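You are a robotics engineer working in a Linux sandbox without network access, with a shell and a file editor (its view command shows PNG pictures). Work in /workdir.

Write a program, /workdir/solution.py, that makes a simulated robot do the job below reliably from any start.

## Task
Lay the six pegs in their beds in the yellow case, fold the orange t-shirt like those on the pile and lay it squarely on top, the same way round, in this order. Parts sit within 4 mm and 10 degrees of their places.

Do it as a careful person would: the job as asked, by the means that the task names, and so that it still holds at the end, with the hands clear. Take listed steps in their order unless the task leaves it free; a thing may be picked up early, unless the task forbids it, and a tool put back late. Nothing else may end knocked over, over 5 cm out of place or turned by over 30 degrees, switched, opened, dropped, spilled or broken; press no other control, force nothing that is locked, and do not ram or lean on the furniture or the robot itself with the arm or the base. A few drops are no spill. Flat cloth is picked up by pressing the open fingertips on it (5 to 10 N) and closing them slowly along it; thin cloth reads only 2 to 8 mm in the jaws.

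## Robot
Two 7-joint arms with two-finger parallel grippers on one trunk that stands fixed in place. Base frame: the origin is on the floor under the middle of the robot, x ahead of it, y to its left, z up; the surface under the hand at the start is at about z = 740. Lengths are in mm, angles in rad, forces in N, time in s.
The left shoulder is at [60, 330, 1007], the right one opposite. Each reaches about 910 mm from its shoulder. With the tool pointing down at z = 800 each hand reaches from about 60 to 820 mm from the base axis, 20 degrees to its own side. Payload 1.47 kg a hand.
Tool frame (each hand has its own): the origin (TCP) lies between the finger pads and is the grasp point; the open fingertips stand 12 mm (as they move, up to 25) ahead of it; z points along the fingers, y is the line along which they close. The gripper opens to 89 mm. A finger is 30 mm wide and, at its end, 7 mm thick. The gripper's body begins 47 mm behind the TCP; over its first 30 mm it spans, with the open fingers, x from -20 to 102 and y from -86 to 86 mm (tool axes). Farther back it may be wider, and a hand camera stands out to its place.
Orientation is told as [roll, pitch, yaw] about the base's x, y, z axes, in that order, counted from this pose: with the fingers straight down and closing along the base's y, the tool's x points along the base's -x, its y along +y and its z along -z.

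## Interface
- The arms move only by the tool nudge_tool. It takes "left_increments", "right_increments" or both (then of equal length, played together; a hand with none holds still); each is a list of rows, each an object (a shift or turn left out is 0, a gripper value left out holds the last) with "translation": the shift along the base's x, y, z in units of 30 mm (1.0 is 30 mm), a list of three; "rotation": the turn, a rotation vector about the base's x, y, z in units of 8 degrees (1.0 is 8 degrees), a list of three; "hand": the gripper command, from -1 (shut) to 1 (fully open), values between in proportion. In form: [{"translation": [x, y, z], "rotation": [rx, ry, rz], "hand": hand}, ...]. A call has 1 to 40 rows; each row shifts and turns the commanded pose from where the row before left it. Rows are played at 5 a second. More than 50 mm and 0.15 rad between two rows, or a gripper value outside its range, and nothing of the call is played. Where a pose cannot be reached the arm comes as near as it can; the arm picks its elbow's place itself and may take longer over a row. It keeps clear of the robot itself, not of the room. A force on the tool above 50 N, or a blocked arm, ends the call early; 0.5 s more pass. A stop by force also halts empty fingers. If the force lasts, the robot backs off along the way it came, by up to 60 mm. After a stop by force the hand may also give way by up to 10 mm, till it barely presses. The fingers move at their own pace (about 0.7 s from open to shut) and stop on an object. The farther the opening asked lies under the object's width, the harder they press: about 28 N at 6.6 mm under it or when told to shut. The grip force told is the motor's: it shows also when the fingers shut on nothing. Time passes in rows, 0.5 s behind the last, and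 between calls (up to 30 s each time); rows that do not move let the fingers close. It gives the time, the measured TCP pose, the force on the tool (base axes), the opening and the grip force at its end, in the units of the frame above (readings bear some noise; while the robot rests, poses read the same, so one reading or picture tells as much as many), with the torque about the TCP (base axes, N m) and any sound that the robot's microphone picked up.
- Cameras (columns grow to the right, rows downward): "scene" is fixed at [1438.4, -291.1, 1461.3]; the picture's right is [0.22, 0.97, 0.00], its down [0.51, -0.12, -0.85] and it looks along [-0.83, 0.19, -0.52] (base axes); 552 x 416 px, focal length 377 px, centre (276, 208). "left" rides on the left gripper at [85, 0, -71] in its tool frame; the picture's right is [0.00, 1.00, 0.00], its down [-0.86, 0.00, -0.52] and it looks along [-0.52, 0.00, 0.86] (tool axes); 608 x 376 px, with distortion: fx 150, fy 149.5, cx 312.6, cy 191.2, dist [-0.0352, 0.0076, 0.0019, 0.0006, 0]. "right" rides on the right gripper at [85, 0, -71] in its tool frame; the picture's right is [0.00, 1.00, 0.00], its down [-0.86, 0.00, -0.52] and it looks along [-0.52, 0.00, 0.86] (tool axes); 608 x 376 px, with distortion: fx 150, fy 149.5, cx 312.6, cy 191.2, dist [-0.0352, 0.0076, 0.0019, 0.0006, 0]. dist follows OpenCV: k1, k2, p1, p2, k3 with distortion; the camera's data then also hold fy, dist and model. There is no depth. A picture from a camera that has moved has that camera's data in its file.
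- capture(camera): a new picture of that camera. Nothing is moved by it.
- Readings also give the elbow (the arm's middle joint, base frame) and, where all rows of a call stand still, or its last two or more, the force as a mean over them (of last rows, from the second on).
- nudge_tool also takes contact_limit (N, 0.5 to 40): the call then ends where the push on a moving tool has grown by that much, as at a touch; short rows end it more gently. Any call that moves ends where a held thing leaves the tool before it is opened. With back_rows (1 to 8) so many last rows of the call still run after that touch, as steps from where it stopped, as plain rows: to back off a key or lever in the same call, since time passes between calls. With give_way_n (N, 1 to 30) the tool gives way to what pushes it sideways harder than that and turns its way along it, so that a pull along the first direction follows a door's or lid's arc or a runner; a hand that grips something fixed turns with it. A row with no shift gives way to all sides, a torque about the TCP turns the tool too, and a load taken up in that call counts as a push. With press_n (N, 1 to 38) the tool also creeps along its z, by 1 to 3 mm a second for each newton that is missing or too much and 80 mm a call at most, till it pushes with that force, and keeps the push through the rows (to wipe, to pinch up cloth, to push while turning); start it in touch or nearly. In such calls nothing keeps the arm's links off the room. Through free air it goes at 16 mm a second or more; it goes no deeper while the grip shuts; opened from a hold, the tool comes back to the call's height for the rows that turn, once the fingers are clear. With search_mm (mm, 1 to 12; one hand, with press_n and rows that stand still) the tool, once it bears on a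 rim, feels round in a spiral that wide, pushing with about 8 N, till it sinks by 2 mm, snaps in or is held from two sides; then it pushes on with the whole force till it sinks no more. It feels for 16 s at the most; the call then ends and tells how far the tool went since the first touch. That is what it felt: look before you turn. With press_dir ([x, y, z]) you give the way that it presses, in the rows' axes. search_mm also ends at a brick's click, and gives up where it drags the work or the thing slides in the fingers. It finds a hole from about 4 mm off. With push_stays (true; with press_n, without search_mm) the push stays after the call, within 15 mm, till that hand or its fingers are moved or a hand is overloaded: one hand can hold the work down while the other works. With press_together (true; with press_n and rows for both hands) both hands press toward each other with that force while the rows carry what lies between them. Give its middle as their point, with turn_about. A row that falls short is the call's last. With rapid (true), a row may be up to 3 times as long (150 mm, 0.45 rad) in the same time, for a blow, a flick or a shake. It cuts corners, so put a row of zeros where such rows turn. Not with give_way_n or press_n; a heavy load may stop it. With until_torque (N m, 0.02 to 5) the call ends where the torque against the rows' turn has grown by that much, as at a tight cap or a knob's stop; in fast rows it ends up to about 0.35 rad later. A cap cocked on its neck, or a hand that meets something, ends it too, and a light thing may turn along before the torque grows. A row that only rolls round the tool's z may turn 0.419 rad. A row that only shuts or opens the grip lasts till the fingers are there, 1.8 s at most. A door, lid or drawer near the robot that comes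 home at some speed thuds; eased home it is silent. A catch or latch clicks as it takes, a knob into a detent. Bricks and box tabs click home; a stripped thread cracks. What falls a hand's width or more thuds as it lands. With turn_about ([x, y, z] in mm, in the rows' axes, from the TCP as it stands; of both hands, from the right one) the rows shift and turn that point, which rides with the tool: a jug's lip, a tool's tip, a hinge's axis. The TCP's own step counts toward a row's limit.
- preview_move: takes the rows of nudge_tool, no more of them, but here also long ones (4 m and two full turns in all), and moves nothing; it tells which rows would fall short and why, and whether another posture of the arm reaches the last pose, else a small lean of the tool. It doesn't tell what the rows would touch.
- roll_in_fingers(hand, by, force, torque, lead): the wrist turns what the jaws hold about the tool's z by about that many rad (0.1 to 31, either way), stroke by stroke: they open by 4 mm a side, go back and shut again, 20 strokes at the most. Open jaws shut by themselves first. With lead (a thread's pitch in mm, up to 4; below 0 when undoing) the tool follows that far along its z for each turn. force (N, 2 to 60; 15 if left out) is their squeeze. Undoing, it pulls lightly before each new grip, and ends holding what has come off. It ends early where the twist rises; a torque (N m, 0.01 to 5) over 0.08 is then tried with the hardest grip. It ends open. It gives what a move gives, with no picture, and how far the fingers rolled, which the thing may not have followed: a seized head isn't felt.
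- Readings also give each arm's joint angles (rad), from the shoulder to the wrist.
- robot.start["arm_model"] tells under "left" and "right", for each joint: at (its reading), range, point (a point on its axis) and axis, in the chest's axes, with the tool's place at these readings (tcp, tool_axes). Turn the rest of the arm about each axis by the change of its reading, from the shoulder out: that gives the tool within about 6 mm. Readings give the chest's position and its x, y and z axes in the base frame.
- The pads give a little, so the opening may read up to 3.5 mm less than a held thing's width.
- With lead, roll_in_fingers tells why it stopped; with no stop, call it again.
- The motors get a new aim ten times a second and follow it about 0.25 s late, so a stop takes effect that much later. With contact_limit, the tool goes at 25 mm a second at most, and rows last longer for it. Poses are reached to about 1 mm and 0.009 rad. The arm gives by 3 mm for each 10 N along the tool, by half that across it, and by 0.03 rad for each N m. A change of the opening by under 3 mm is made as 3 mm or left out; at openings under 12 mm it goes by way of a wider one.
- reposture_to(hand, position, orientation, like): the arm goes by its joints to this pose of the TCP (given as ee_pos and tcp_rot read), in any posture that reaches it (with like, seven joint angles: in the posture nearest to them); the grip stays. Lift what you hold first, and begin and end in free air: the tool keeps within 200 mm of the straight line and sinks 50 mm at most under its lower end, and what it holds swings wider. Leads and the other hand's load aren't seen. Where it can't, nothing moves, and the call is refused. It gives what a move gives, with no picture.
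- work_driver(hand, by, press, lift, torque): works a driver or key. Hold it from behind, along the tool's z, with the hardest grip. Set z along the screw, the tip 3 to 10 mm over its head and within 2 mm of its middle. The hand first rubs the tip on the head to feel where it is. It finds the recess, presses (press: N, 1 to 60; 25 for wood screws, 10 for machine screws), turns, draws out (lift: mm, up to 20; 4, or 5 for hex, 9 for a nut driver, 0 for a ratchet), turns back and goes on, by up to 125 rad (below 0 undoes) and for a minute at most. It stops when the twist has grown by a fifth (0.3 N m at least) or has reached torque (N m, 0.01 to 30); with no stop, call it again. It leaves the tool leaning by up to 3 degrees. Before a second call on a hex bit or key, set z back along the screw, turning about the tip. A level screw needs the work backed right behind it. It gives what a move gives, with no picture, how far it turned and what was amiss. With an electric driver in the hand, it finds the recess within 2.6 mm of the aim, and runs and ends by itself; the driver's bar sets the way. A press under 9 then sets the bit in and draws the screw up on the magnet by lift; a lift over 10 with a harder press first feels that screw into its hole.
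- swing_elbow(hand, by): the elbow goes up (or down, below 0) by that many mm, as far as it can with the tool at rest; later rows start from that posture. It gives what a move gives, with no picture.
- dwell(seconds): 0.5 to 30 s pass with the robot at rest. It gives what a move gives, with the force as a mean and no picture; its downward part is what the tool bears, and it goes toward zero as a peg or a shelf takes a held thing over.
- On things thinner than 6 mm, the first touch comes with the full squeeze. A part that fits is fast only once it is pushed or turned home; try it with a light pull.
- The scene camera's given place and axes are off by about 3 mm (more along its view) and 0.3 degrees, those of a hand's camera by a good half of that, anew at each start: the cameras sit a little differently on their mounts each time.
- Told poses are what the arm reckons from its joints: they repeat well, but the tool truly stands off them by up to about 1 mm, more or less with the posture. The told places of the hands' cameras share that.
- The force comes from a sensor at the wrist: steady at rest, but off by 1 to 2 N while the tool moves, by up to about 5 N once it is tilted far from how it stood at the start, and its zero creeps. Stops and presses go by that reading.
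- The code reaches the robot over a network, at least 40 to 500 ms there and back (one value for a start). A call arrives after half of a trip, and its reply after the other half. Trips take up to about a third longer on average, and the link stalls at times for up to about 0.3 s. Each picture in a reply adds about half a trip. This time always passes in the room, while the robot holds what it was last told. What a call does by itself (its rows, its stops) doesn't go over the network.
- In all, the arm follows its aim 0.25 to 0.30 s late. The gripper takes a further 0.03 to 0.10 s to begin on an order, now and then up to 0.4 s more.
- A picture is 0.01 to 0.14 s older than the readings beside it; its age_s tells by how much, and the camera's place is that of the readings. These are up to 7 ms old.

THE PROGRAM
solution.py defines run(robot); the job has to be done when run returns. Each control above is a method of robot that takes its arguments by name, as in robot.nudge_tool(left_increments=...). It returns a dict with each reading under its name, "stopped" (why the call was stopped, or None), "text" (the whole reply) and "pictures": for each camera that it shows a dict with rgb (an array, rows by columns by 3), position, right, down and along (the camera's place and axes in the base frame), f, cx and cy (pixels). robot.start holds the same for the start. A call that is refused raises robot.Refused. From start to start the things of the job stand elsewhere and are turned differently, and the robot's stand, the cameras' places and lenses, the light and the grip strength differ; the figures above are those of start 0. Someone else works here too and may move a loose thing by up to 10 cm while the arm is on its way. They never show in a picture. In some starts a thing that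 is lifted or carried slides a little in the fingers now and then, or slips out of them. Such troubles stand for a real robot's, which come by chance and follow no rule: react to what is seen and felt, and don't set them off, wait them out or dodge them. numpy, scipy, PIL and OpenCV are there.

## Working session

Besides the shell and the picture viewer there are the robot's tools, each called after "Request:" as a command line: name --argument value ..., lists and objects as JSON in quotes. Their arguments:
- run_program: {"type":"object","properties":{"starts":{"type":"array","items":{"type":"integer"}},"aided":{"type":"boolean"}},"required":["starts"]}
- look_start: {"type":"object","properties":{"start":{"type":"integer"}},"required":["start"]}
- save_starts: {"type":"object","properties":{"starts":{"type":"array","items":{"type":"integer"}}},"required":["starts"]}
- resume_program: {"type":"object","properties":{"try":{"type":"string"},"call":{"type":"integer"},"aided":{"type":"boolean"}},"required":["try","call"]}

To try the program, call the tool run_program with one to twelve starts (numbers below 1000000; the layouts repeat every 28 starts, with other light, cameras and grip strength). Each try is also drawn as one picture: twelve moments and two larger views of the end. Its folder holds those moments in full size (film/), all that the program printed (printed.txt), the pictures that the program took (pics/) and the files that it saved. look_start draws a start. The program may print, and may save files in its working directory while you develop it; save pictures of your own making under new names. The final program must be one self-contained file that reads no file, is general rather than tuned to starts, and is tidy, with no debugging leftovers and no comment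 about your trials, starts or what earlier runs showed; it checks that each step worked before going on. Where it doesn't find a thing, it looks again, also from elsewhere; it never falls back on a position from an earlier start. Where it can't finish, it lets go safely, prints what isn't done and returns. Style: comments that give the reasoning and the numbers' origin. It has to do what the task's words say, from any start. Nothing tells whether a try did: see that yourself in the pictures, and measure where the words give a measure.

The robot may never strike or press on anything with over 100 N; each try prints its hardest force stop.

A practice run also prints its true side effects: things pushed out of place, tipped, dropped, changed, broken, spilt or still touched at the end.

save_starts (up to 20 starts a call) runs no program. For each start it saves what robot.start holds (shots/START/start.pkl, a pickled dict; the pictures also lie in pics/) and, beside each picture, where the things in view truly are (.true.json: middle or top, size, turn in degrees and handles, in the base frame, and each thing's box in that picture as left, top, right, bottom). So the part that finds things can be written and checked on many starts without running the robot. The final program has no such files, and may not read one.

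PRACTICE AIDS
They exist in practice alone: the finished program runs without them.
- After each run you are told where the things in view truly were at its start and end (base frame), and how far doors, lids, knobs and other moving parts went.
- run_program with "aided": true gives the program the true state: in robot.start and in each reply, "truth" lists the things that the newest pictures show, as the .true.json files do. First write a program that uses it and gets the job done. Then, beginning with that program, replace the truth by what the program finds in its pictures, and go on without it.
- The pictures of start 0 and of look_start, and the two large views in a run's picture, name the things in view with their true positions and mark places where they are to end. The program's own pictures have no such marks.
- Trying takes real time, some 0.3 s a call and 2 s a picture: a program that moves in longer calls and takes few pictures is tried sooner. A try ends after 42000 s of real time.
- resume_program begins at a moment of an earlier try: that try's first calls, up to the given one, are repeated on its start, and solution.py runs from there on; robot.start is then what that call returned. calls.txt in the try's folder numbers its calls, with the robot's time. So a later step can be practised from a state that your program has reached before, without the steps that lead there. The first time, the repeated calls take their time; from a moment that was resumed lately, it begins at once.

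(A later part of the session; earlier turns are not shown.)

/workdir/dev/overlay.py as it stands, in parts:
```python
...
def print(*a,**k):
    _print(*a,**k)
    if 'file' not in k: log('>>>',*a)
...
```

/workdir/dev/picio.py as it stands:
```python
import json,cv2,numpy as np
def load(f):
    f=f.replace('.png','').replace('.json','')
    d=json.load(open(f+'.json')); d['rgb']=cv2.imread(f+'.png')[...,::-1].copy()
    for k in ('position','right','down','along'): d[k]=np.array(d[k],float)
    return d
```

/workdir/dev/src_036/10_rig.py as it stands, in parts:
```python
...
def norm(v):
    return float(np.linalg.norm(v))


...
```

Request:
run_program --starts '[64,73,56,79,71,74,76,59,61,63,65,66]'

```text
start 64: the program ran to its end; ended at 676 s after 304 calls; force stops 0; side effects: none; picture: runs/036_start64/film.png
truly, at the start (base frame, mm): yellow peg case middle [588.0, 186.0, 747.0], turned 94.0 degrees; blue storm peg middle [720.0, 229.0, 752.0], turned 89.0 degrees; blue storm peg middle [732.0, 323.0, 752.0], turned 76.0 degrees; blue storm peg middle [764.0, 223.0, 752.0], turned -93.0 degrees; blue storm peg middle [776.0, 317.0, 752.0], turned -103.0 degrees; blue storm peg middle [808.0, 218.0, 752.0], turned 87.0 degrees; blue storm peg middle [820.0, 311.0, 752.0], turned 78.0 degrees; orange t-shirt middle [471.0, -420.0, 778.0], its own corners (two of the hem, then the upper outer ends) [[568.0, -391.0, 747.0], [476.0, -385.0, 745.0], [404.0, -346.0, 748.0], [502.0, -516.0, 745.0]], the middle of its top edge [375.0, -458.0, 755.0], 23% lying open; laundry soap bar middle [580.0, 740.0, 875.0], turned -160.0 degrees
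truly, at the end (base frame, mm): yellow peg case middle [588.0, 186.0, 747.0], turned 94.0 degrees; blue storm peg middle [629.0, 233.0, 759.0], turned 95.0 degrees; blue storm peg middle [586.0, 230.0, 759.0], turned 95.0 degrees; blue storm peg middle [540.0, 227.0, 759.0], turned -86.0 degrees; blue storm peg middle [635.0, 146.0, 759.0], turned -86.0 degrees; blue storm peg middle [592.0, 142.0, 759.0], turned 94.0 degrees; blue storm peg middle [547.0, 138.0, 759.0], turned 94.0 degrees; orange t-shirt middle [748.0, -494.0, 800.0], its own corners (two of the hem, then the upper outer ends) [[677.0, -527.0, 796.0], [672.0, -461.0, 797.0], [711.0, -467.0, 793.0], [715.0, -515.0, 791.0]], the middle of its top edge [651.0, -495.0, 788.0], 28% lying open; small white clothes basket middle [470.0, -426.0, 785.0], turned 90.0 degrees; folded green t-shirt middle [740.0, -490.0, 756.0], turned 88.0 degrees; t-shirt pile board middle [740.0, -491.0, 743.0], turned 89.0 degrees; peg tray middle [771.0, 270.0, 746.0], turned 83.0 degrees
Done.

start 73: the program ran to its end; ended at 843 s after 409 calls; force stops 0; side effects: none; picture: runs/036_start73/film.png
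truly, at the start (base frame, mm): yellow peg case middle [531.0, 293.0, 747.0], turned -19.0 degrees; blue storm peg middle [722.0, 209.0, 752.0], turned 97.0 degrees; blue storm peg middle [721.0, 303.0, 752.0], turned 84.0 degrees; blue storm peg middle [766.0, 209.0, 752.0], turned -85.0 degrees; blue storm peg middle [765.0, 303.0, 752.0], turned -95.0 degrees; blue storm peg middle [810.0, 209.0, 752.0], turned 95.0 degrees; blue storm peg middle [809.0, 304.0, 752.0], turned 86.0 degrees; orange t-shirt middle [481.0, -450.0, 778.0], its own corners (two of the hem, then the upper outer ends) [[578.0, -418.0, 747.0], [486.0, -414.0, 745.0], [413.0, -377.0, 748.0], [516.0, -545.0, 745.0]], the middle of its top edge [387.0, -490.0, 755.0], 23% lying open
truly, at the end (base frame, mm): yellow peg case middle [531.0, 293.0, 747.0], turned -19.0 degrees; blue storm peg middle [588.0, 320.0, 759.0], turned 160.0 degrees; blue storm peg middle [505.0, 350.0, 759.0], turned 162.0 degrees; blue storm peg middle [572.0, 280.0, 759.0], turned -19.0 degrees; blue storm peg middle [489.0, 308.0, 759.0], turned -19.0 degrees; blue storm peg middle [558.0, 238.0, 759.0], turned 161.0 degrees; blue storm peg middle [476.0, 266.0, 759.0], turned 161.0 degrees; orange t-shirt middle [753.0, -440.0, 800.0], its own corners (two of the hem, then the upper outer ends) [[667.0, -488.0, 796.0], [678.0, -413.0, 797.0], [707.0, -390.0, 802.0], [732.0, -463.0, 791.0]], the middle of its top edge [658.0, -438.0, 789.0], 28% lying open; small white clothes basket middle [480.0, -460.0, 785.0], turned 90.0 degrees; folded blue t-shirt middle [753.0, -445.0, 776.0], turned 88.0 degrees; folded green t-shirt middle [750.0, -441.0, 756.0], turned 87.0 degrees; t-shirt pile board middle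 [749.0, -442.0, 743.0], turned 87.0 degrees; peg tray middle [766.0, 256.0, 746.0], turned 91.0 degrees
Trying again: the shirt has not come to lie as it should
Trying again: the shirt has not come to lie as it should
Trying again: the shirt lies face up
Done.

start 56: the program ran to its end; ended at 631 s after 298 calls; force stops 0; side effects: none; picture: runs/036_start56/film.png
truly, at the start (base frame, mm): yellow peg case middle [520.0, 137.0, 747.0], turned -125.0 degrees; blue storm peg middle [683.0, 114.0, 752.0], turned 89.0 degrees; blue storm peg middle [694.0, 208.0, 752.0], turned 76.0 degrees; blue storm peg middle [727.0, 109.0, 752.0], turned -93.0 degrees; blue storm peg middle [738.0, 203.0, 752.0], turned -103.0 degrees; blue storm peg middle [771.0, 104.0, 752.0], turned 87.0 degrees; blue storm peg middle [782.0, 198.0, 752.0], turned 78.0 degrees; orange t-shirt middle [427.0, -547.0, 778.0], its own corners (two of the hem, then the upper outer ends) [[522.0, -512.0, 747.0], [430.0, -512.0, 745.0], [356.0, -477.0, 748.0], [464.0, -641.0, 745.0]], the middle of its top edge [334.0, -591.0, 755.0], 23% lying open; laundry soap bar middle [530.0, 640.0, 875.0], turned -160.0 degrees; kitchen scale middle [760.0, 720.0, 869.0], turned 0.0 degrees; kitchen scale tare button middle [815.0, 634.0, 879.0], slid to -0.0 (shut 0.0, open 2.0); small white clothes basket middle [426.0, -558.0, 785.0], turned 92.0 degrees
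truly, at the end (base frame, mm): yellow peg case middle [520.0, 137.0, 747.0], turned -125.0 degrees; blue storm peg middle [511.0, 199.0, 759.0], turned 54.0 degrees; blue storm peg middle [546.0, 172.0, 759.0], turned 55.0 degrees; blue storm peg middle [582.0, 147.0, 759.0], turned -125.0 degrees; blue storm peg middle [460.0, 127.0, 759.0], turned -125.0 degrees; blue storm peg middle [495.0, 100.0, 759.0], turned 55.0 degrees; blue storm peg middle [531.0, 75.0, 759.0], turned 55.0 degrees; orange t-shirt middle [702.0, -597.0, 800.0], its own corners (two of the hem, then the upper outer ends) [[640.0, -633.0, 793.0], [635.0, -569.0, 796.0], [668.0, -579.0, 792.0], [682.0, -646.0, 804.0]], the middle of its top edge [603.0, -588.0, 787.0], 28% lying open; small white clothes basket middle [425.0, -553.0, 785.0], turned 90.0 degrees; folded blue t-shirt middle [701.0, -597.0, 776.0], turned 88.0 degrees; folded green t-shirt middle [697.0, -592.0, 756.0], turned 86.0 degrees; t-shirt pile board middle [696.0, -594.0, 743.0], turned 87.0 degrees; peg tray middle [733.0, 156.0, 746.0], turned 83.0 degrees
truly, parts that move: kitchen scale tare button slides from 0 (shut) to 2 (open) mm: -0 at the start, -0 to -0 on the way, -0 at the end; blue mailer front wall turns from 90 (shut) to 0 (open) degrees: 0 at the start, 0 to 0 on the way, 0 at the end
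Done.

start 79: the program ran to its end; ended at 660 s after 313 calls; force stops 0; side effects: none; picture: runs/036_start79/film.png
truly, at the start (base frame, mm): yellow peg case middle [466.0, 144.0, 747.0], turned -46.0 degrees; blue storm peg middle [632.0, 127.0, 752.0], turned 96.0 degrees; blue storm peg middle [632.0, 221.0, 752.0], turned 83.0 degrees; blue storm peg middle [676.0, 126.0, 752.0], turned -86.0 degrees; blue storm peg middle [676.0, 221.0, 752.0], turned -96.0 degrees; blue storm peg middle [720.0, 126.0, 752.0], turned 94.0 degrees; blue storm peg middle [720.0, 220.0, 752.0], turned 85.0 degrees; orange t-shirt middle [381.0, -550.0, 778.0], its own corners (two of the hem, then the upper outer ends) [[478.0, -518.0, 747.0], [386.0, -514.0, 745.0], [313.0, -477.0, 748.0], [416.0, -645.0, 745.0]], the middle of its top edge [287.0, -590.0, 755.0], 23% lying open; small white clothes basket middle [380.0, -560.0, 785.0], turned 90.0 degrees
truly, at the end (base frame, mm): yellow peg case middle [466.0, 144.0, 747.0], turned -46.0 degrees; blue storm peg middle [467.0, 206.0, 759.0], turned 134.0 degrees; blue storm peg middle [435.0, 175.0, 759.0], turned 134.0 degrees; blue storm peg middle [403.0, 146.0, 759.0], turned -45.0 degrees; blue storm peg middle [528.0, 141.0, 759.0], turned -46.0 degrees; blue storm peg middle [497.0, 113.0, 759.0], turned 134.0 degrees; blue storm peg middle [464.0, 81.0, 759.0], turned 133.0 degrees; orange t-shirt middle [647.0, -573.0, 799.0], its own corners (two of the hem, then the upper outer ends) [[581.0, -625.0, 791.0], [584.0, -545.0, 796.0], [621.0, -529.0, 796.0], [603.0, -569.0, 797.0]], the middle of its top edge [545.0, -558.0, 787.0], 31% lying open; small white clothes basket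 middle [380.0, -556.0, 785.0], turned 90.0 degrees; folded blue t-shirt middle [644.0, -578.0, 776.0], turned 91.0 degrees; folded green t-shirt middle [640.0, -574.0, 756.0], turned 89.0 degrees; t-shirt pile board middle [640.0, -575.0, 743.0], turned 90.0 degrees; peg tray middle [676.0, 173.0, 746.0], turned 90.0 degrees
truly, parts that move: kitchen scale tare button slides from 0 (shut) to 2 (open) mm: -0 at the start, -0 to -0 on the way, -0 at the end; blue mailer right front ear turns from 90 (shut) to 0 (open) degrees: -0 at the start, -0 to -0 on the way, -0 at the end; blue mailer front wall turns from 90 (shut) to 0 (open) degrees: 0 at the start, 0 to 0 on the way, 0 at the end; blue mailer left front ear turns from 90 (shut) to 0 (open) degrees: -0 at the start, -0 to -0 on the way, -0 at the end
Done.

start 71: the program ran to its end; ended at 710 s after 298 calls; force stops 0; side effects: none; picture: runs/036_start71/film.png
truly, at the start (base frame, mm): yellow peg case middle [467.0, 143.0, 747.0], turned -58.0 degrees; blue storm peg middle [625.0, 122.0, 752.0], turned 97.0 degrees; blue storm peg middle [623.0, 217.0, 752.0], turned 84.0 degrees; blue storm peg middle [669.0, 123.0, 752.0], turned -85.0 degrees; blue storm peg middle [667.0, 217.0, 752.0], turned -95.0 degrees; blue storm peg middle [713.0, 124.0, 752.0], turned 95.0 degrees; blue storm peg middle [711.0, 218.0, 752.0], turned 86.0 degrees; orange t-shirt middle [375.0, -562.0, 778.0], its own corners (two of the hem, then the upper outer ends) [[471.0, -528.0, 747.0], [379.0, -527.0, 745.0], [305.0, -492.0, 748.0], [411.0, -657.0, 745.0]], the middle of its top edge [281.0, -605.0, 755.0], 23% lying open; laundry soap bar middle [480.0, 640.0, 875.0], turned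 -160.0 degrees; kitchen scale middle [710.0, 720.0, 869.0], turned 0.0 degrees; kitchen scale tare button middle [765.0, 634.0, 879.0], slid to -0.0 (shut 0.0, open 2.0)
truly, at the end (base frame, mm): yellow peg case middle [467.0, 143.0, 747.0], turned -58.0 degrees; blue storm peg middle [442.0, 181.0, 759.0], turned 122.0 degrees; blue storm peg middle [481.0, 204.0, 759.0], turned 123.0 degrees; blue storm peg middle [528.0, 130.0, 759.0], turned -59.0 degrees; blue storm peg middle [406.0, 157.0, 759.0], turned -58.0 degrees; blue storm peg middle [453.0, 82.0, 759.0], turned 122.0 degrees; blue storm peg middle [490.0, 106.0, 759.0], turned 122.0 degrees; orange t-shirt middle [655.0, -603.0, 800.0], its own corners (two of the hem, then the upper outer ends) [[604.0, -651.0, 793.0], [594.0, -576.0, 796.0], [613.0, -586.0, 792.0], [633.0, -648.0, 802.0]], the middle of its top edge [547.0, -597.0, 782.0], 32% lying open; small white clothes basket middle [371.0, -567.0, 785.0], turned 90.0 degrees; folded blue t-shirt middle [651.0, -604.0, 776.0], turned 90.0 degrees; folded green t-shirt middle [647.0, -600.0, 756.0], turned 89.0 degrees; t-shirt pile board middle [646.0, -601.0, 743.0], turned 89.0 degrees; peg tray middle [668.0, 170.0, 746.0], turned 91.0 degrees
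truly, parts that move: kitchen scale tare button slides from 0 (shut) to 2 (open) mm: -0 at the start, -0 to -0 on the way, -0 at the end; blue mailer front wall turns from 90 (shut) to 0 (open) degrees: 0 at the start, 0 to 0 on the way, 0 at the end; blue mailer right front ear turns from 90 (shut) to 0 (open) degrees: -0 at the start, -0 to -0 on the way, -0 at the end; blue mailer left front ear turns from 90 (shut) to 0 (open) degrees: -0 at the start, -0 to -0 on the way, -0 at the end
Done.

start 74: the program ran to its end; ended at 619 s after 327 calls; force stops 0; side effects: none; picture: runs/036_start74/film.png
truly, at the start (base frame, mm): yellow peg case middle [471.0, 186.0, 747.0], turned 18.0 degrees; blue storm peg middle [635.0, 222.0, 752.0], turned 92.0 degrees; blue storm peg middle [641.0, 316.0, 752.0], turned 79.0 degrees; blue storm peg middle [678.0, 219.0, 752.0], turned -90.0 degrees; blue storm peg middle [685.0, 313.0, 752.0], turned -100.0 degrees; blue storm peg middle [722.0, 216.0, 752.0], turned 90.0 degrees; blue storm peg middle [729.0, 310.0, 752.0], turned 81.0 degrees; orange t-shirt middle [372.0, -424.0, 778.0], its own corners (two of the hem, then the upper outer ends) [[470.0, -396.0, 747.0], [378.0, -389.0, 745.0], [307.0, -350.0, 748.0], [403.0, -521.0, 745.0]], the middle of its top edge [277.0, -462.0, 755.0], 23% lying open; small white clothes basket middle [370.0, -435.0, 785.0], turned 88.0 degrees
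truly, at the end (base frame, mm): yellow peg case middle [471.0, 186.0, 747.0], turned 18.0 degrees; blue storm peg middle [499.0, 242.0, 759.0], turned -162.0 degrees; blue storm peg middle [417.0, 214.0, 759.0], turned -162.0 degrees; blue storm peg middle [512.0, 200.0, 759.0], turned 17.0 degrees; blue storm peg middle [428.0, 173.0, 759.0], turned 17.0 degrees; blue storm peg middle [526.0, 157.0, 759.0], turned -161.0 degrees; blue storm peg middle [442.0, 131.0, 759.0], turned -162.0 degrees; orange t-shirt middle [646.0, -487.0, 799.0], its own corners (two of the hem, then the upper outer ends) [[581.0, -524.0, 795.0], [570.0, -460.0, 795.0], [609.0, -449.0, 795.0], [632.0, -519.0, 803.0]], the middle of its top edge [542.0, -481.0, 783.0], 30% lying open; small white clothes basket middle [373.0, -428.0, 785.0], turned 90.0 degrees; folded blue t-shirt middle [646.0, -490.0, 776.0], turned 91.0 degrees; folded green t-shirt middle [641.0, -486.0, 756.0], turned 90.0 degrees; t-shirt pile board middle [641.0, -487.0, 743.0], turned 90.0 degrees; peg tray middle [682.0, 266.0, 746.0], turned 86.0 degrees
truly, parts that move: kitchen scale tare button slides from 0 (shut) to 2 (open) mm: -0 at the start, -0 to -0 on the way, -0 at the end; blue mailer front wall turns from 90 (shut) to 0 (open) degrees: 0 at the start, 0 to 0 on the way, 0 at the end; blue mailer right front ear turns from 90 (shut) to 0 (open) degrees: -0 at the start, -0 to -0 on the way, -0 at the end; blue mailer left front ear turns from 90 (shut) to 0 (open) degrees: -0 at the start, -0 to -0 on the way, -0 at the end
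Done.

start 76: the program ran to its end; ended at 737 s after 313 calls; force stops 0; side effects: none; picture: runs/036_start76/film.png
truly, at the start (base frame, mm): yellow peg case middle [451.0, 238.0, 747.0], turned 42.0 degrees; blue storm peg middle [635.0, 217.0, 752.0], turned 91.0 degrees; blue storm peg middle [642.0, 311.0, 752.0], turned 78.0 degrees; blue storm peg middle [679.0, 213.0, 752.0], turned -91.0 degrees; blue storm peg middle [686.0, 307.0, 752.0], turned -101.0 degrees; blue storm peg middle [722.0, 210.0, 752.0], turned 89.0 degrees; blue storm peg middle [730.0, 304.0, 752.0], turned 80.0 degrees; orange t-shirt middle [383.0, -426.0, 778.0], its own corners (two of the hem, then the upper outer ends) [[480.0, -396.0, 747.0], [389.0, -390.0, 745.0], [316.0, -352.0, 748.0], [415.0, -522.0, 745.0]], the middle of its top edge [288.0, -464.0, 755.0], 23% lying open; laundry soap bar middle [480.0, 740.0, 875.0], turned -160.0 degrees
truly, at the end (base frame, mm): yellow peg case middle [451.0, 238.0, 747.0], turned 42.0 degrees; blue storm peg middle [454.0, 300.0, 759.0], turned 42.0 degrees; blue storm peg middle [483.0, 267.0, 759.0], turned 42.0 degrees; blue storm peg middle [389.0, 241.0, 759.0], turned -138.0 degrees; blue storm peg middle [513.0, 235.0, 759.0], turned -138.0 degrees; blue storm peg middle [418.0, 208.0, 759.0], turned 42.0 degrees; blue storm peg middle [448.0, 178.0, 759.0], turned 42.0 degrees; orange t-shirt middle [656.0, -497.0, 800.0], its own corners (two of the hem, then the upper outer ends) [[594.0, -537.0, 800.0], [597.0, -462.0, 797.0], [616.0, -473.0, 798.0], [656.0, -530.0, 800.0]], the middle of its top edge [549.0, -488.0, 780.0], 31% lying open; small white clothes basket middle [384.0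, -430.0, 785.0], turned 90.0 degrees; folded blue t-shirt middle [655.0, -499.0, 776.0], turned 90.0 degrees; t-shirt pile board middle [651.0, -496.0, 743.0], turned 89.0 degrees; peg tray middle [683.0, 260.0, 746.0], turned 85.0 degrees
truly, parts that move: kitchen scale tare button slides from 0 (shut) to 2 (open) mm: -0 at the start, -0 to -0 on the way, -0 at the end
Trying again: the peg is not in the fingers
Done.

start 59: the program ran to its end; ended at 711 s after 319 calls; force stops 0; side effects: none; picture: runs/036_start59/film.png
truly, at the start (base frame, mm): yellow peg case middle [512.0, 140.0, 747.0], turned 6.0 degrees; blue storm peg middle [686.0, 151.0, 752.0], turned 95.0 degrees; blue storm peg middle [687.0, 246.0, 752.0], turned 82.0 degrees; blue storm peg middle [730.0, 151.0, 752.0], turned -87.0 degrees; blue storm peg middle [731.0, 245.0, 752.0], turned -97.0 degrees; blue storm peg middle [774.0, 150.0, 752.0], turned 93.0 degrees; blue storm peg middle [775.0, 244.0, 752.0], turned 84.0 degrees; orange t-shirt middle [417.0, -474.0, 778.0], its own corners (two of the hem, then the upper outer ends) [[514.0, -444.0, 747.0], [422.0, -439.0, 745.0], [349.0, -401.0, 748.0], [450.0, -570.0, 745.0]], the middle of its top edge [322.0, -514.0, 755.0], 23% lying open; laundry soap bar middle [530.0, 690.0, 875.0], turned -160.0 degrees
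truly, at the end (base frame, mm): yellow peg case middle [511.0, 139.0, 747.0], turned 5.0 degrees; blue storm peg middle [551.0, 187.0, 759.0], turned -174.0 degrees; blue storm peg middle [463.0, 179.0, 759.0], turned -174.0 degrees; blue storm peg middle [556.0, 142.0, 759.0], turned 5.0 degrees; blue storm peg middle [468.0, 134.0, 759.0], turned 5.0 degrees; blue storm peg middle [559.0, 99.0, 759.0], turned -176.0 degrees; blue storm peg middle [471.0, 90.0, 759.0], turned -175.0 degrees; orange t-shirt middle [695.0, -528.0, 799.0], its own corners (two of the hem, then the upper outer ends) [[614.0, -565.0, 801.0], [621.0, -498.0, 795.0], [674.0, -493.0, 795.0], [682.0, -561.0, 793.0]], the middle of its top edge [601.0, -523.0, 791.0], 28% lying open; small white clothes basket middle [415.0, -481.0, 785.0], turned 90.0 degrees; folded blue t-shirt middle [693.0, -530.0, 776.0], turned 90.0 degrees; folded green t-shirt middle [688.0, -526.0, 756.0], turned 88.0 degrees; t-shirt pile board middle [688.0, -527.0, 743.0], turned 89.0 degrees; peg tray middle [730.0, 198.0, 746.0], turned 89.0 degrees
truly, parts that move: blue mailer right front ear turns from 90 (shut) to 0 (open) degrees: -0 at the start, -0 to -0 on the way, -0 at the end; blue mailer front wall turns from 90 (shut) to 0 (open) degrees: 0 at the start, 0 to 0 on the way, 0 at the end; blue mailer left front ear turns from 90 (shut) to 0 (open) degrees: -0 at the start, -0 to -0 on the way, -0 at the end
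Done.

start 61: the program ran to its end; ended at 601 s after 313 calls; force stops 0; side effects: none; picture: runs/036_start61/film.png
truly, at the start (base frame, mm): yellow peg case middle [507.0, 304.0, 747.0], turned 149.0 degrees; blue storm peg middle [694.0, 250.0, 752.0], turned 96.0 degrees; blue storm peg middle [694.0, 345.0, 752.0], turned 83.0 degrees; blue storm peg middle [738.0, 250.0, 752.0], turned -86.0 degrees; blue storm peg middle [738.0, 345.0, 752.0], turned -96.0 degrees; blue storm peg middle [782.0, 250.0, 752.0], turned 94.0 degrees; blue storm peg middle [782.0, 345.0, 752.0], turned 85.0 degrees; orange t-shirt middle [435.0, -404.0, 778.0], its own corners (two of the hem, then the upper outer ends) [[530.0, -368.0, 747.0], [438.0, -368.0, 745.0], [364.0, -334.0, 748.0], [473.0, -498.0, 745.0]], the middle of its top edge [342.0, -448.0, 755.0], 23% lying open
truly, at the end (base frame, mm): yellow peg case middle [506.0, 304.0, 747.0], turned 149.0 degrees; blue storm peg middle [491.0, 363.0, 759.0], turned 150.0 degrees; blue storm peg middle [468.0, 326.0, 761.0], turned 147.0 degrees; blue storm peg middle [566.0, 318.0, 759.0], turned -31.0 degrees; blue storm peg middle [446.0, 289.0, 759.0], turned -31.0 degrees; blue storm peg middle [544.0, 280.0, 759.0], turned 149.0 degrees; blue storm peg middle [521.0, 243.0, 759.0], turned 150.0 degrees; orange t-shirt middle [719.0, -408.0, 800.0], its own corners (two of the hem, then the upper outer ends) [[675.0, -437.0, 795.0], [662.0, -373.0, 792.0], [681.0, -396.0, 792.0], [703.0, -452.0, 802.0]], the middle of its top edge [609.0, -407.0, 777.0], 31% lying open; small white clothes basket middle [434.0, -414.0, 785.0], turned 92.0 degrees; folded blue t-shirt middle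 [714.0, -405.0, 776.0], turned 90.0 degrees; folded green t-shirt middle [710.0, -401.0, 756.0], turned 89.0 degrees; t-shirt pile board middle [709.0, -402.0, 743.0], turned 89.0 degrees; peg tray middle [738.0, 298.0, 746.0], turned 90.0 degrees
truly, parts that move: blue mailer left outer wall turns from 90 (shut) to 0 (open) degrees: 0 at the start, 0 to 0 on the way, 0 at the end; blue mailer right outer wall turns from 90 (shut) to 0 (open) degrees: 0 at the start, 0 to 0 on the way, 0 at the end; blue mailer right front ear turns from 90 (shut) to 0 (open) degrees: -0 at the start, -0 to -0 on the way, -0 at the end; blue mailer left front ear turns from 90 (shut) to 0 (open) degrees: -0 at the start, -0 to -0 on the way, -0 at the end; blue mailer front wall turns from 90 (shut) to 0 (open) degrees: 0 at the start, 0 to 0 on the way, 0 at the end
Done.

start 63: the program ran to its end; ended at 746 s after 366 calls; force stops 0; side effects: none; picture: runs/036_start63/film.png
truly, at the start (base frame, mm): yellow peg case middle [500.0, 186.0, 747.0], turned -40.0 degrees; blue storm peg middle [691.0, 178.0, 752.0], turned 96.0 degrees; blue storm peg middle [691.0, 272.0, 752.0], turned 83.0 degrees; blue storm peg middle [735.0, 178.0, 752.0], turned -86.0 degrees; blue storm peg middle [735.0, 272.0, 752.0], turned -96.0 degrees; blue storm peg middle [779.0, 178.0, 752.0], turned 94.0 degrees; blue storm peg middle [779.0, 272.0, 752.0], turned 85.0 degrees; orange t-shirt middle [425.0, -480.0, 778.0], its own corners (two of the hem, then the upper outer ends) [[522.0, -451.0, 747.0], [431.0, -445.0, 745.0], [359.0, -406.0, 748.0], [456.0, -576.0, 745.0]], the middle of its top edge [329.0, -518.0, 755.0], 23% lying open; laundry soap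 bar middle [530.0, 690.0, 875.0], turned -160.0 degrees; small white clothes basket middle [423.0, -491.0, 785.0], turned 88.0 degrees
truly, at the end (base frame, mm): yellow peg case middle [500.0, 186.0, 747.0], turned -40.0 degrees; blue storm peg middle [493.0, 248.0, 759.0], turned 140.0 degrees; blue storm peg middle [468.0, 214.0, 759.0], turned 140.0 degrees; blue storm peg middle [563.0, 191.0, 759.0], turned -39.0 degrees; blue storm peg middle [438.0, 181.0, 759.0], turned -38.0 degrees; blue storm peg middle [535.0, 158.0, 759.0], turned 140.0 degrees; blue storm peg middle [509.0, 124.0, 761.0], turned 140.0 degrees; orange t-shirt middle [694.0, -524.0, 800.0], its own corners (two of the hem, then the upper outer ends) [[621.0, -559.0, 800.0], [607.0, -491.0, 797.0], [652.0, -501.0, 793.0], [691.0, -565.0, 804.0]], the middle of its top edge [597.0, -523.0, 788.0], 29% lying open; small white clothes basket middle [425.0, -488.0, 785.0], turned 90.0 degrees; folded blue t-shirt middle [692.0, -527.0, 776.0], turned 93.0 degrees; folded green t-shirt middle [687.0, -523.0, 756.0], turned 91.0 degrees; t-shirt pile board middle [687.0, -524.0, 743.0], turned 92.0 degrees; peg tray middle [736.0, 225.0, 746.0], turned 90.0 degrees
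truly, parts that move: kitchen scale tare button slides from 0 (shut) to 2 (open) mm: -0 at the start, -0 to -0 on the way, -0 at the end
Trying again: the peg is not in the fingers
Trying again: the peg slipped out
Done.

start 65: the program ran to its end; ended at 616 s after 304 calls; force stops 0; side effects: none; picture: runs/036_start65/film.png
truly, at the start (base frame, mm): yellow peg case middle [533.0, 225.0, 747.0], turned 100.0 degrees; blue storm peg middle [679.0, 220.0, 752.0], turned 97.0 degrees; blue storm peg middle [677.0, 314.0, 752.0], turned 84.0 degrees; blue storm peg middle [723.0, 221.0, 752.0], turned -85.0 degrees; blue storm peg middle [721.0, 315.0, 752.0], turned -95.0 degrees; blue storm peg middle [767.0, 222.0, 752.0], turned 95.0 degrees; blue storm peg middle [765.0, 316.0, 752.0], turned 86.0 degrees; orange t-shirt middle [431.0, -450.0, 778.0], its own corners (two of the hem, then the upper outer ends) [[528.0, -418.0, 747.0], [436.0, -414.0, 745.0], [363.0, -377.0, 748.0], [466.0, -545.0, 745.0]], the middle of its top edge [337.0, -490.0, 755.0], 23% lying open; laundry soap bar middle [530.0, 740.0, 875.0], turned -160.0 degrees
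truly, at the end (base frame, mm): yellow peg case middle [533.0, 225.0, 747.0], turned 100.0 degrees; blue storm peg middle [525.0, 268.0, 759.0], turned 101.0 degrees; blue storm peg middle [569.0, 276.0, 759.0], turned 101.0 degrees; blue storm peg middle [583.0, 190.0, 759.0], turned -79.0 degrees; blue storm peg middle [482.0, 261.0, 759.0], turned -80.0 degrees; blue storm peg middle [497.0, 173.0, 759.0], turned 101.0 degrees; blue storm peg middle [541.0, 182.0, 759.0], turned 101.0 degrees; orange t-shirt middle [702.0, -511.0, 800.0], its own corners (two of the hem, then the upper outer ends) [[639.0, -547.0, 795.0], [633.0, -473.0, 794.0], [663.0, -493.0, 792.0], [683.0, -544.0, 801.0]], the middle of its top edge [596.0, -513.0, 787.0], 29% lying open; small white clothes basket middle [429.0, -458.0, 785.0], turned 90.0 degrees; folded blue t-shirt middle [698.0, -512.0, 776.0], turned 92.0 degrees; folded green t-shirt middle [694.0, -508.0, 756.0], turned 90.0 degrees; t-shirt pile board middle [693.0, -509.0, 743.0], turned 91.0 degrees; peg tray middle [722.0, 268.0, 746.0], turned 91.0 degrees
truly, parts that move: blue mailer front wall turns from 90 (shut) to 0 (open) degrees: 0 at the start, 0 to 0 on the way, 0 at the end; blue mailer right front ear turns from 90 (shut) to 0 (open) degrees: -0 at the start, -0 to -0 on the way, -0 at the end; blue mailer left front ear turns from 90 (shut) to 0 (open) degrees: -0 at the start, -0 to -0 on the way, -0 at the end
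Done.

start 66: the program ran to its end; ended at 594 s after 304 calls; force stops 0; side effects: none; picture: runs/036_start66/film.png
truly, at the start (base frame, mm): yellow peg case middle [507.0, 335.0, 747.0], turned -68.0 degrees; blue storm peg middle [676.0, 259.0, 752.0], turned 105.0 degrees; blue storm peg middle [662.0, 352.0, 752.0], turned 92.0 degrees; blue storm peg middle [719.0, 265.0, 752.0], turned -77.0 degrees; blue storm peg middle [705.0, 358.0, 752.0], turned -87.0 degrees; blue storm peg middle [763.0, 272.0, 752.0], turned 103.0 degrees; blue storm peg middle [749.0, 365.0, 752.0], turned 94.0 degrees; orange t-shirt middle [421.0, -401.0, 778.0], its own corners (two of the hem, then the upper outer ends) [[517.0, -368.0, 747.0], [425.0, -365.0, 745.0], [352.0, -330.0, 748.0], [457.0, -495.0, 745.0]], the middle of its top edge [328.0, -443.0, 755.0], 23% lying open; laundry soap bar middle [530.0, 790.0, 875.0], turned -160.0 degrees; small white clothes basket middle [420.0, -411.0, 785.0], turned 91.0 degrees
truly, at the end (base frame, mm): yellow peg case middle [507.0, 335.0, 747.0], turned -68.0 degrees; blue storm peg middle [491.0, 376.0, 759.0], turned 113.0 degrees; blue storm peg middle [533.0, 392.0, 759.0], turned 112.0 degrees; blue storm peg middle [564.0, 311.0, 759.0], turned -69.0 degrees; blue storm peg middle [449.0, 360.0, 759.0], turned -69.0 degrees; blue storm peg middle [482.0, 278.0, 759.0], turned 112.0 degrees; blue storm peg middle [523.0, 294.0, 759.0], turned 112.0 degrees; orange t-shirt middle [699.0, -432.0, 801.0], its own corners (two of the hem, then the upper outer ends) [[627.0, -483.0, 795.0], [639.0, -410.0, 795.0], [653.0, -415.0, 795.0], [676.0, -458.0, 798.0]], the middle of its top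 edge [600.0, -429.0, 788.0], 29% lying open; small white clothes basket middle [418.0, -405.0, 785.0], turned 90.0 degrees; folded blue t-shirt middle [697.0, -433.0, 776.0], turned 90.0 degrees; folded green t-shirt middle [692.0, -429.0, 756.0], turned 88.0 degrees; t-shirt pile board middle [692.0, -430.0, 743.0], turned 89.0 degrees; peg tray middle [712.0, 312.0, 746.0], turned 99.0 degrees
Done.
```

```bash
cd /workdir; cmp solution.py dev/final_v2.py && echo same; cat dev/ustacks.py; python3 dev/ustacks.py 036 tmp/a.png 64 73 56 79 71 74 76 59 61 63 65 66
```

```text
same
"""ustacks.py RUN OUT starts...: unaided tries: packet on the table, then the stack with the pile's measured outline"""
exec(open('/workdir/dev/lib.py').read()); exec(open('/workdir/dev/picio.py').read())
run,out=sys.argv[1:3]; ims=[]
def lays(s):
    fs=sorted(glob.glob(f'runs/{run}_start{s}/pics/*_left.json'),key=lambda f:int(f.split('/')[-1].split('_')[0]))
    D=[(f,np.array(json.load(open(f))['position'])) for f in fs]
    for i,(f,p) in enumerate(D):
        if abs(p[2]-TABLE-330)<14 and p[0]>520 and p[1]<10 and i+2<len(D) and abs(D[i+1][1][2]-TABLE-420)<14 and abs(D[i+2][1][2]-TABLE-360)<14:
            yield [Picture(load(D[i+k][0]),89) for k in range(3)],D[i+1][1],f.split('/')[-1]
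if __name__=='__main__':
  for s in sys.argv[3:]:
    for k,((a,b,c),pb,f) in enumerate(lays(s)):
        pile=locate_pile(a); pk=Cloth(b,pb,TABLE+14); pose,size=pk.as_packet(); cl=Cloth(c,pile,PILE_TOP+14); p2,s2=cl.as_packet()
        motif=local(cl.print,p2) if len(cl.print) else np.zeros((1,2))
        print(s,k,f[:3],'packet',fm(size),'stack',fm(s2),'off',fm(local([p2[:2]],pile)[0]),fm(p2[2]-pile[2]),'edges',fm(cl.extent(pile,0)),fm(cl.extent(pile,1)),'motif',fm(motif[:,1].mean()),fm(np.percentile(motif[:,0],1)+s2[0]/2))
        g=Grid(pose[:2]-128,pose[:2]+128,1.35); im=np.ascontiguousarray(top(b,g,754)[::-1,::-1]); label(im,f'{s}.{k}'); ims.append(im)
        g=Grid(pile[:2]-128,pile[:2]+128,1.35); im=top(c,g,PILE_TOP+14); poly(im,g,placed(box(*FOLDED),pile),(0,255,0)); ims.append(np.ascontiguousarray(im[::-1,::-1]))
  sheet(ims,8,out)
64 0 299 packet [186, 165] stack [188, 177] off [-3, -1] 0 edges [-97, 91] [-89, 88] motif -1 105
73 0 418 packet [188, 161] stack [191, 175] off [-8, 2] -2 edges [-102, 87] [-84, 90] motif 4 105
56 0 299 packet [192, 161] stack [196, 169] off [-8, -1] -2 edges [-105, 88] [-85, 85] motif 0 104
79 0 315 packet [198, 174] stack [196, 188] off [-5, 2] -1 edges [-104, 94] [-90, 98] motif 6 107
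71 0 301 packet [203, 179] stack [201, 186] off [-7, -2] 1 edges [-108, 95] [-95, 91] motif 10 101
74 0 329 packet [195, 174] stack [196, 182] off [-9, -2] 2 edges [-108, 90] [-94, 88] motif 2 106
76 0 316 packet [196, 175] stack [198, 186] off [-9, -1] 1 edges [-108, 90] [-94, 91] motif 4 101
59 0 316 packet [189, 170] stack [188, 180] off [-5, 0] 0 edges [-99, 89] [-91, 89] motif 2 109
61 0 301 packet [200, 170] stack [201, 175] off [-7, -2] 1 edges [-108, 94] [-90, 86] motif -1 97
63 0 365 packet [194, 172] stack [192, 179] off [-6, 0] 2 edges [-102, 90] [-90, 88] motif 2 110
65 0 298 packet [193, 166] stack [196, 175] off [-4, -1] -2 edges [-102, 93] [-87, 87] motif 2 102
66 0 298 packet [198, 173] stack [193, 182] off [-5, -2] 3 edges [-104, 90] [-96, 86] motif 2 100
```

View /workdir/tmp/a.png

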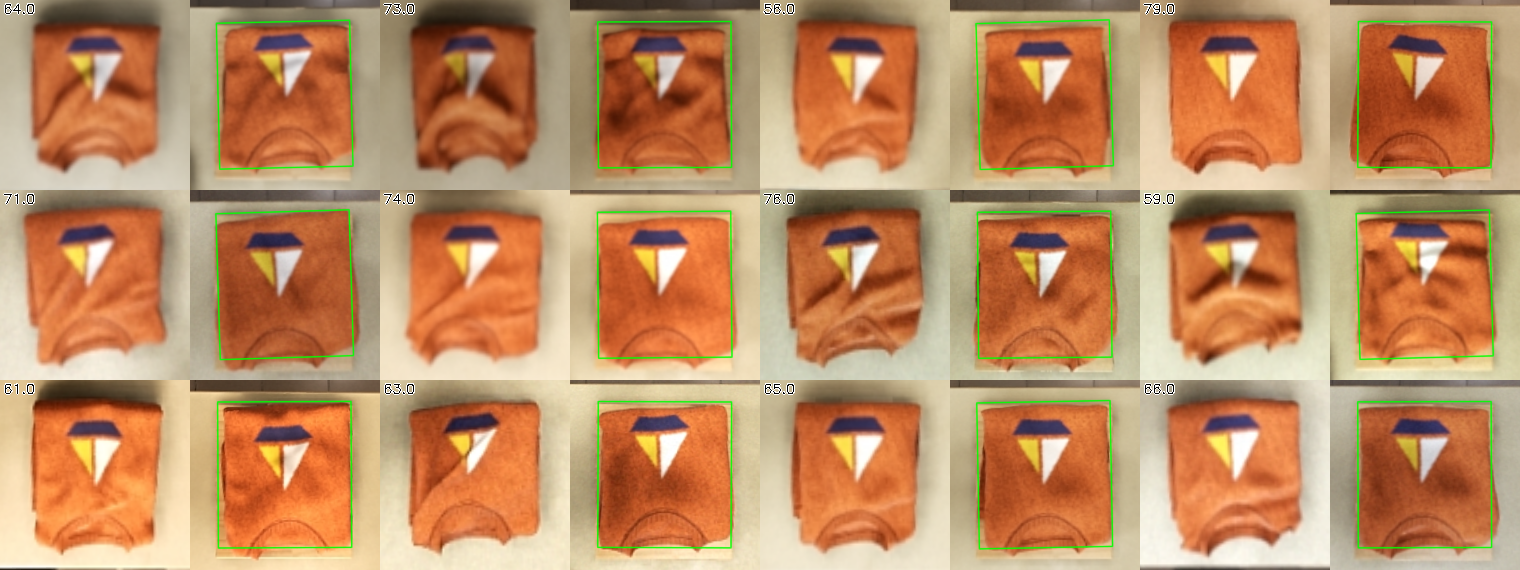

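```bash
cd /workdir; ls runs/036_start61; python3 - <<'PY'
import numpy as np
T={64:((588,186,94),[(629,233,759,95),(586,230,759,95),(540,227,759,-86),(635,146,759,-86),(592,142,759,94),(547,138,759,94)]),
73:((531,293,-19),[(588,320,759,160),(505,350,759,162),(572,280,759,-19),(489,308,759,-19),(558,238,759,161),(476,266,759,161)]),
56:((520,137,-125),[(511,199,759,54),(546,172,759,55),(582,147,759,-125),(460,127,759,-125),(495,100,759,55),(531,75,759,55)]),
79:((466,144,-46),[(467,206,759,134),(435,175,759,134),(403,146,759,-45),(528,141,759,-46),(497,113,759,134),(464,81,759,133)]),
71:((467,143,-58),[(442,181,759,122),(481,204,759,123),(528,130,759,-59),(406,157,759,-58),(453,82,759,122),(490,106,759,122)]),
74:((471,186,18),[(499,242,759,-162),(417,214,759,-162),(512,200,759,17),(428,173,759,17),(526,157,759,-161),(442,131,759,-162)]),
76:((451,238,42),[(454,300,759,42),(483,267,759,42),(389,241,759,-138),(513,235,759,-138),(418,208,759,42),(448,178,759,42)]),
59:((511,139,5),[(551,187,759,-174),(463,179,759,-174),(556,142,759,5),(468,134,759,5),(559,99,759,-176),(471,90,759,-175)]),
61:((506,304,149),[(491,363,759,150),(468,326,761,147),(566,318,759,-31),(446,289,759,-31),(544,280,759,149),(521,243,759,150)]),
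63:((500,186,-40),[(493,248,759,140),(468,214,759,140),(563,191,759,-39),(438,181,759,-38),(535,158,759,140),(509,124,761,140)]),
65:((533,225,100),[(525,268,759,101),(569,276,759,101),(583,190,759,-79),(482,261,759,-80),(497,173,759,101),(541,182,759,101)]),
66:((507,335,-68),[(491,376,759,113),(533,392,759,112),(564,311,759,-69),(449,360,759,-69),(482,278,759,112),(523,294,759,112)])}
B=np.array([(u,v) for u in(-44,44) for v in(-44,0,44)])
for s,((x,y,a),P) in T.items():
    c,n=np.cos(np.radians(a)),np.sin(np.radians(a)); out=[]; used=set()
    for px,py,pz,pa in P:
        l=np.array([(px-x)*c+(py-y)*n,-(px-x)*n+(py-y)*c]); d=np.linalg.norm(B-l,axis=1); k=d.argmin(); used.add(k)
        out.append((round(float(np.hypot(d[k],pz-759)),1),(pa-a+90)%180-90))
    print(s,len(used),out)
PY
for s in 64 73 56 79 71 74 76 59 61 63 65 66; do echo -n "$s: "; tr '\n' '|' < runs/036_start$s/printed.txt; echo; done
```

```text
calls.txt
film
film.png
pics
printed.txt
solution.py
64 6 [(0.2, 1), (1.1, 1), (1.1, 0), (0.8, 0), (0.9, 0), (1.1, 0)]
73 6 [(1.1, -1), (1.7, 1), (1.5, 0), (0.8, 0), (1.0, 0), (1.0, 0)]
56 6 [(1.9, -1), (1.3, 0), (1.1, 0), (1.5, 0), (1.0, 0), (0.7, 0)]
79 6 [(0.2, 0), (0.8, 0), (1.2, 1), (1.9, 0), (0.8, 0), (1.2, -1)]
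71 6 [(1.8, 0), (0.4, 1), (1.1, -1), (0.4, 0), (0.4, 0), (0.4, 0)]
74 6 [(0.6, 0), (1.5, 0), (0.9, -1), (1.3, -1), (0.9, 1), (0.9, 0)]
76 6 [(0.3, 0), (0.8, 0), (0.3, 0), (0.3, 0), (0.6, 0), (2.2, 0)]
59 6 [(0.3, 1), (0.3, 1), (1.4, 0), (1.4, 0), (0.3, -1), (1.3, 0)]
61 6 [(1.4, 1), (2.1, -2), (1.1, 0), (0.4, 0), (1.4, 0), (0.6, 1)]
63 6 [(1.6, 0), (1.7, 0), (1.1, 1), (0.4, 2), (1.3, 0), (4.1, 0)]
65 6 [(0.5, 1), (0.3, 1), (1.2, 1), (0.3, 0), (1.1, 1), (0.5, 1)]
66 6 [(0.5, 1), (1.7, 0), (0.4, -1), (1.0, -1), (0.7, 0), (0.5, 0)]
64: Done.|
73: Trying again: the shirt has not come to lie as it should|Trying again: the shirt has not come to lie as it should|Trying again: the shirt lies face up|Done.|
56: Done.|
79: Done.|
71: Done.|
74: Done.|
76: Trying again: the peg is not in the fingers|Done.|
59: Done.|
61: Done.|
63: Trying again: the peg is not in the fingers|Trying again: the peg slipped out|Done.|
65: Done.|
66: Done.|
```

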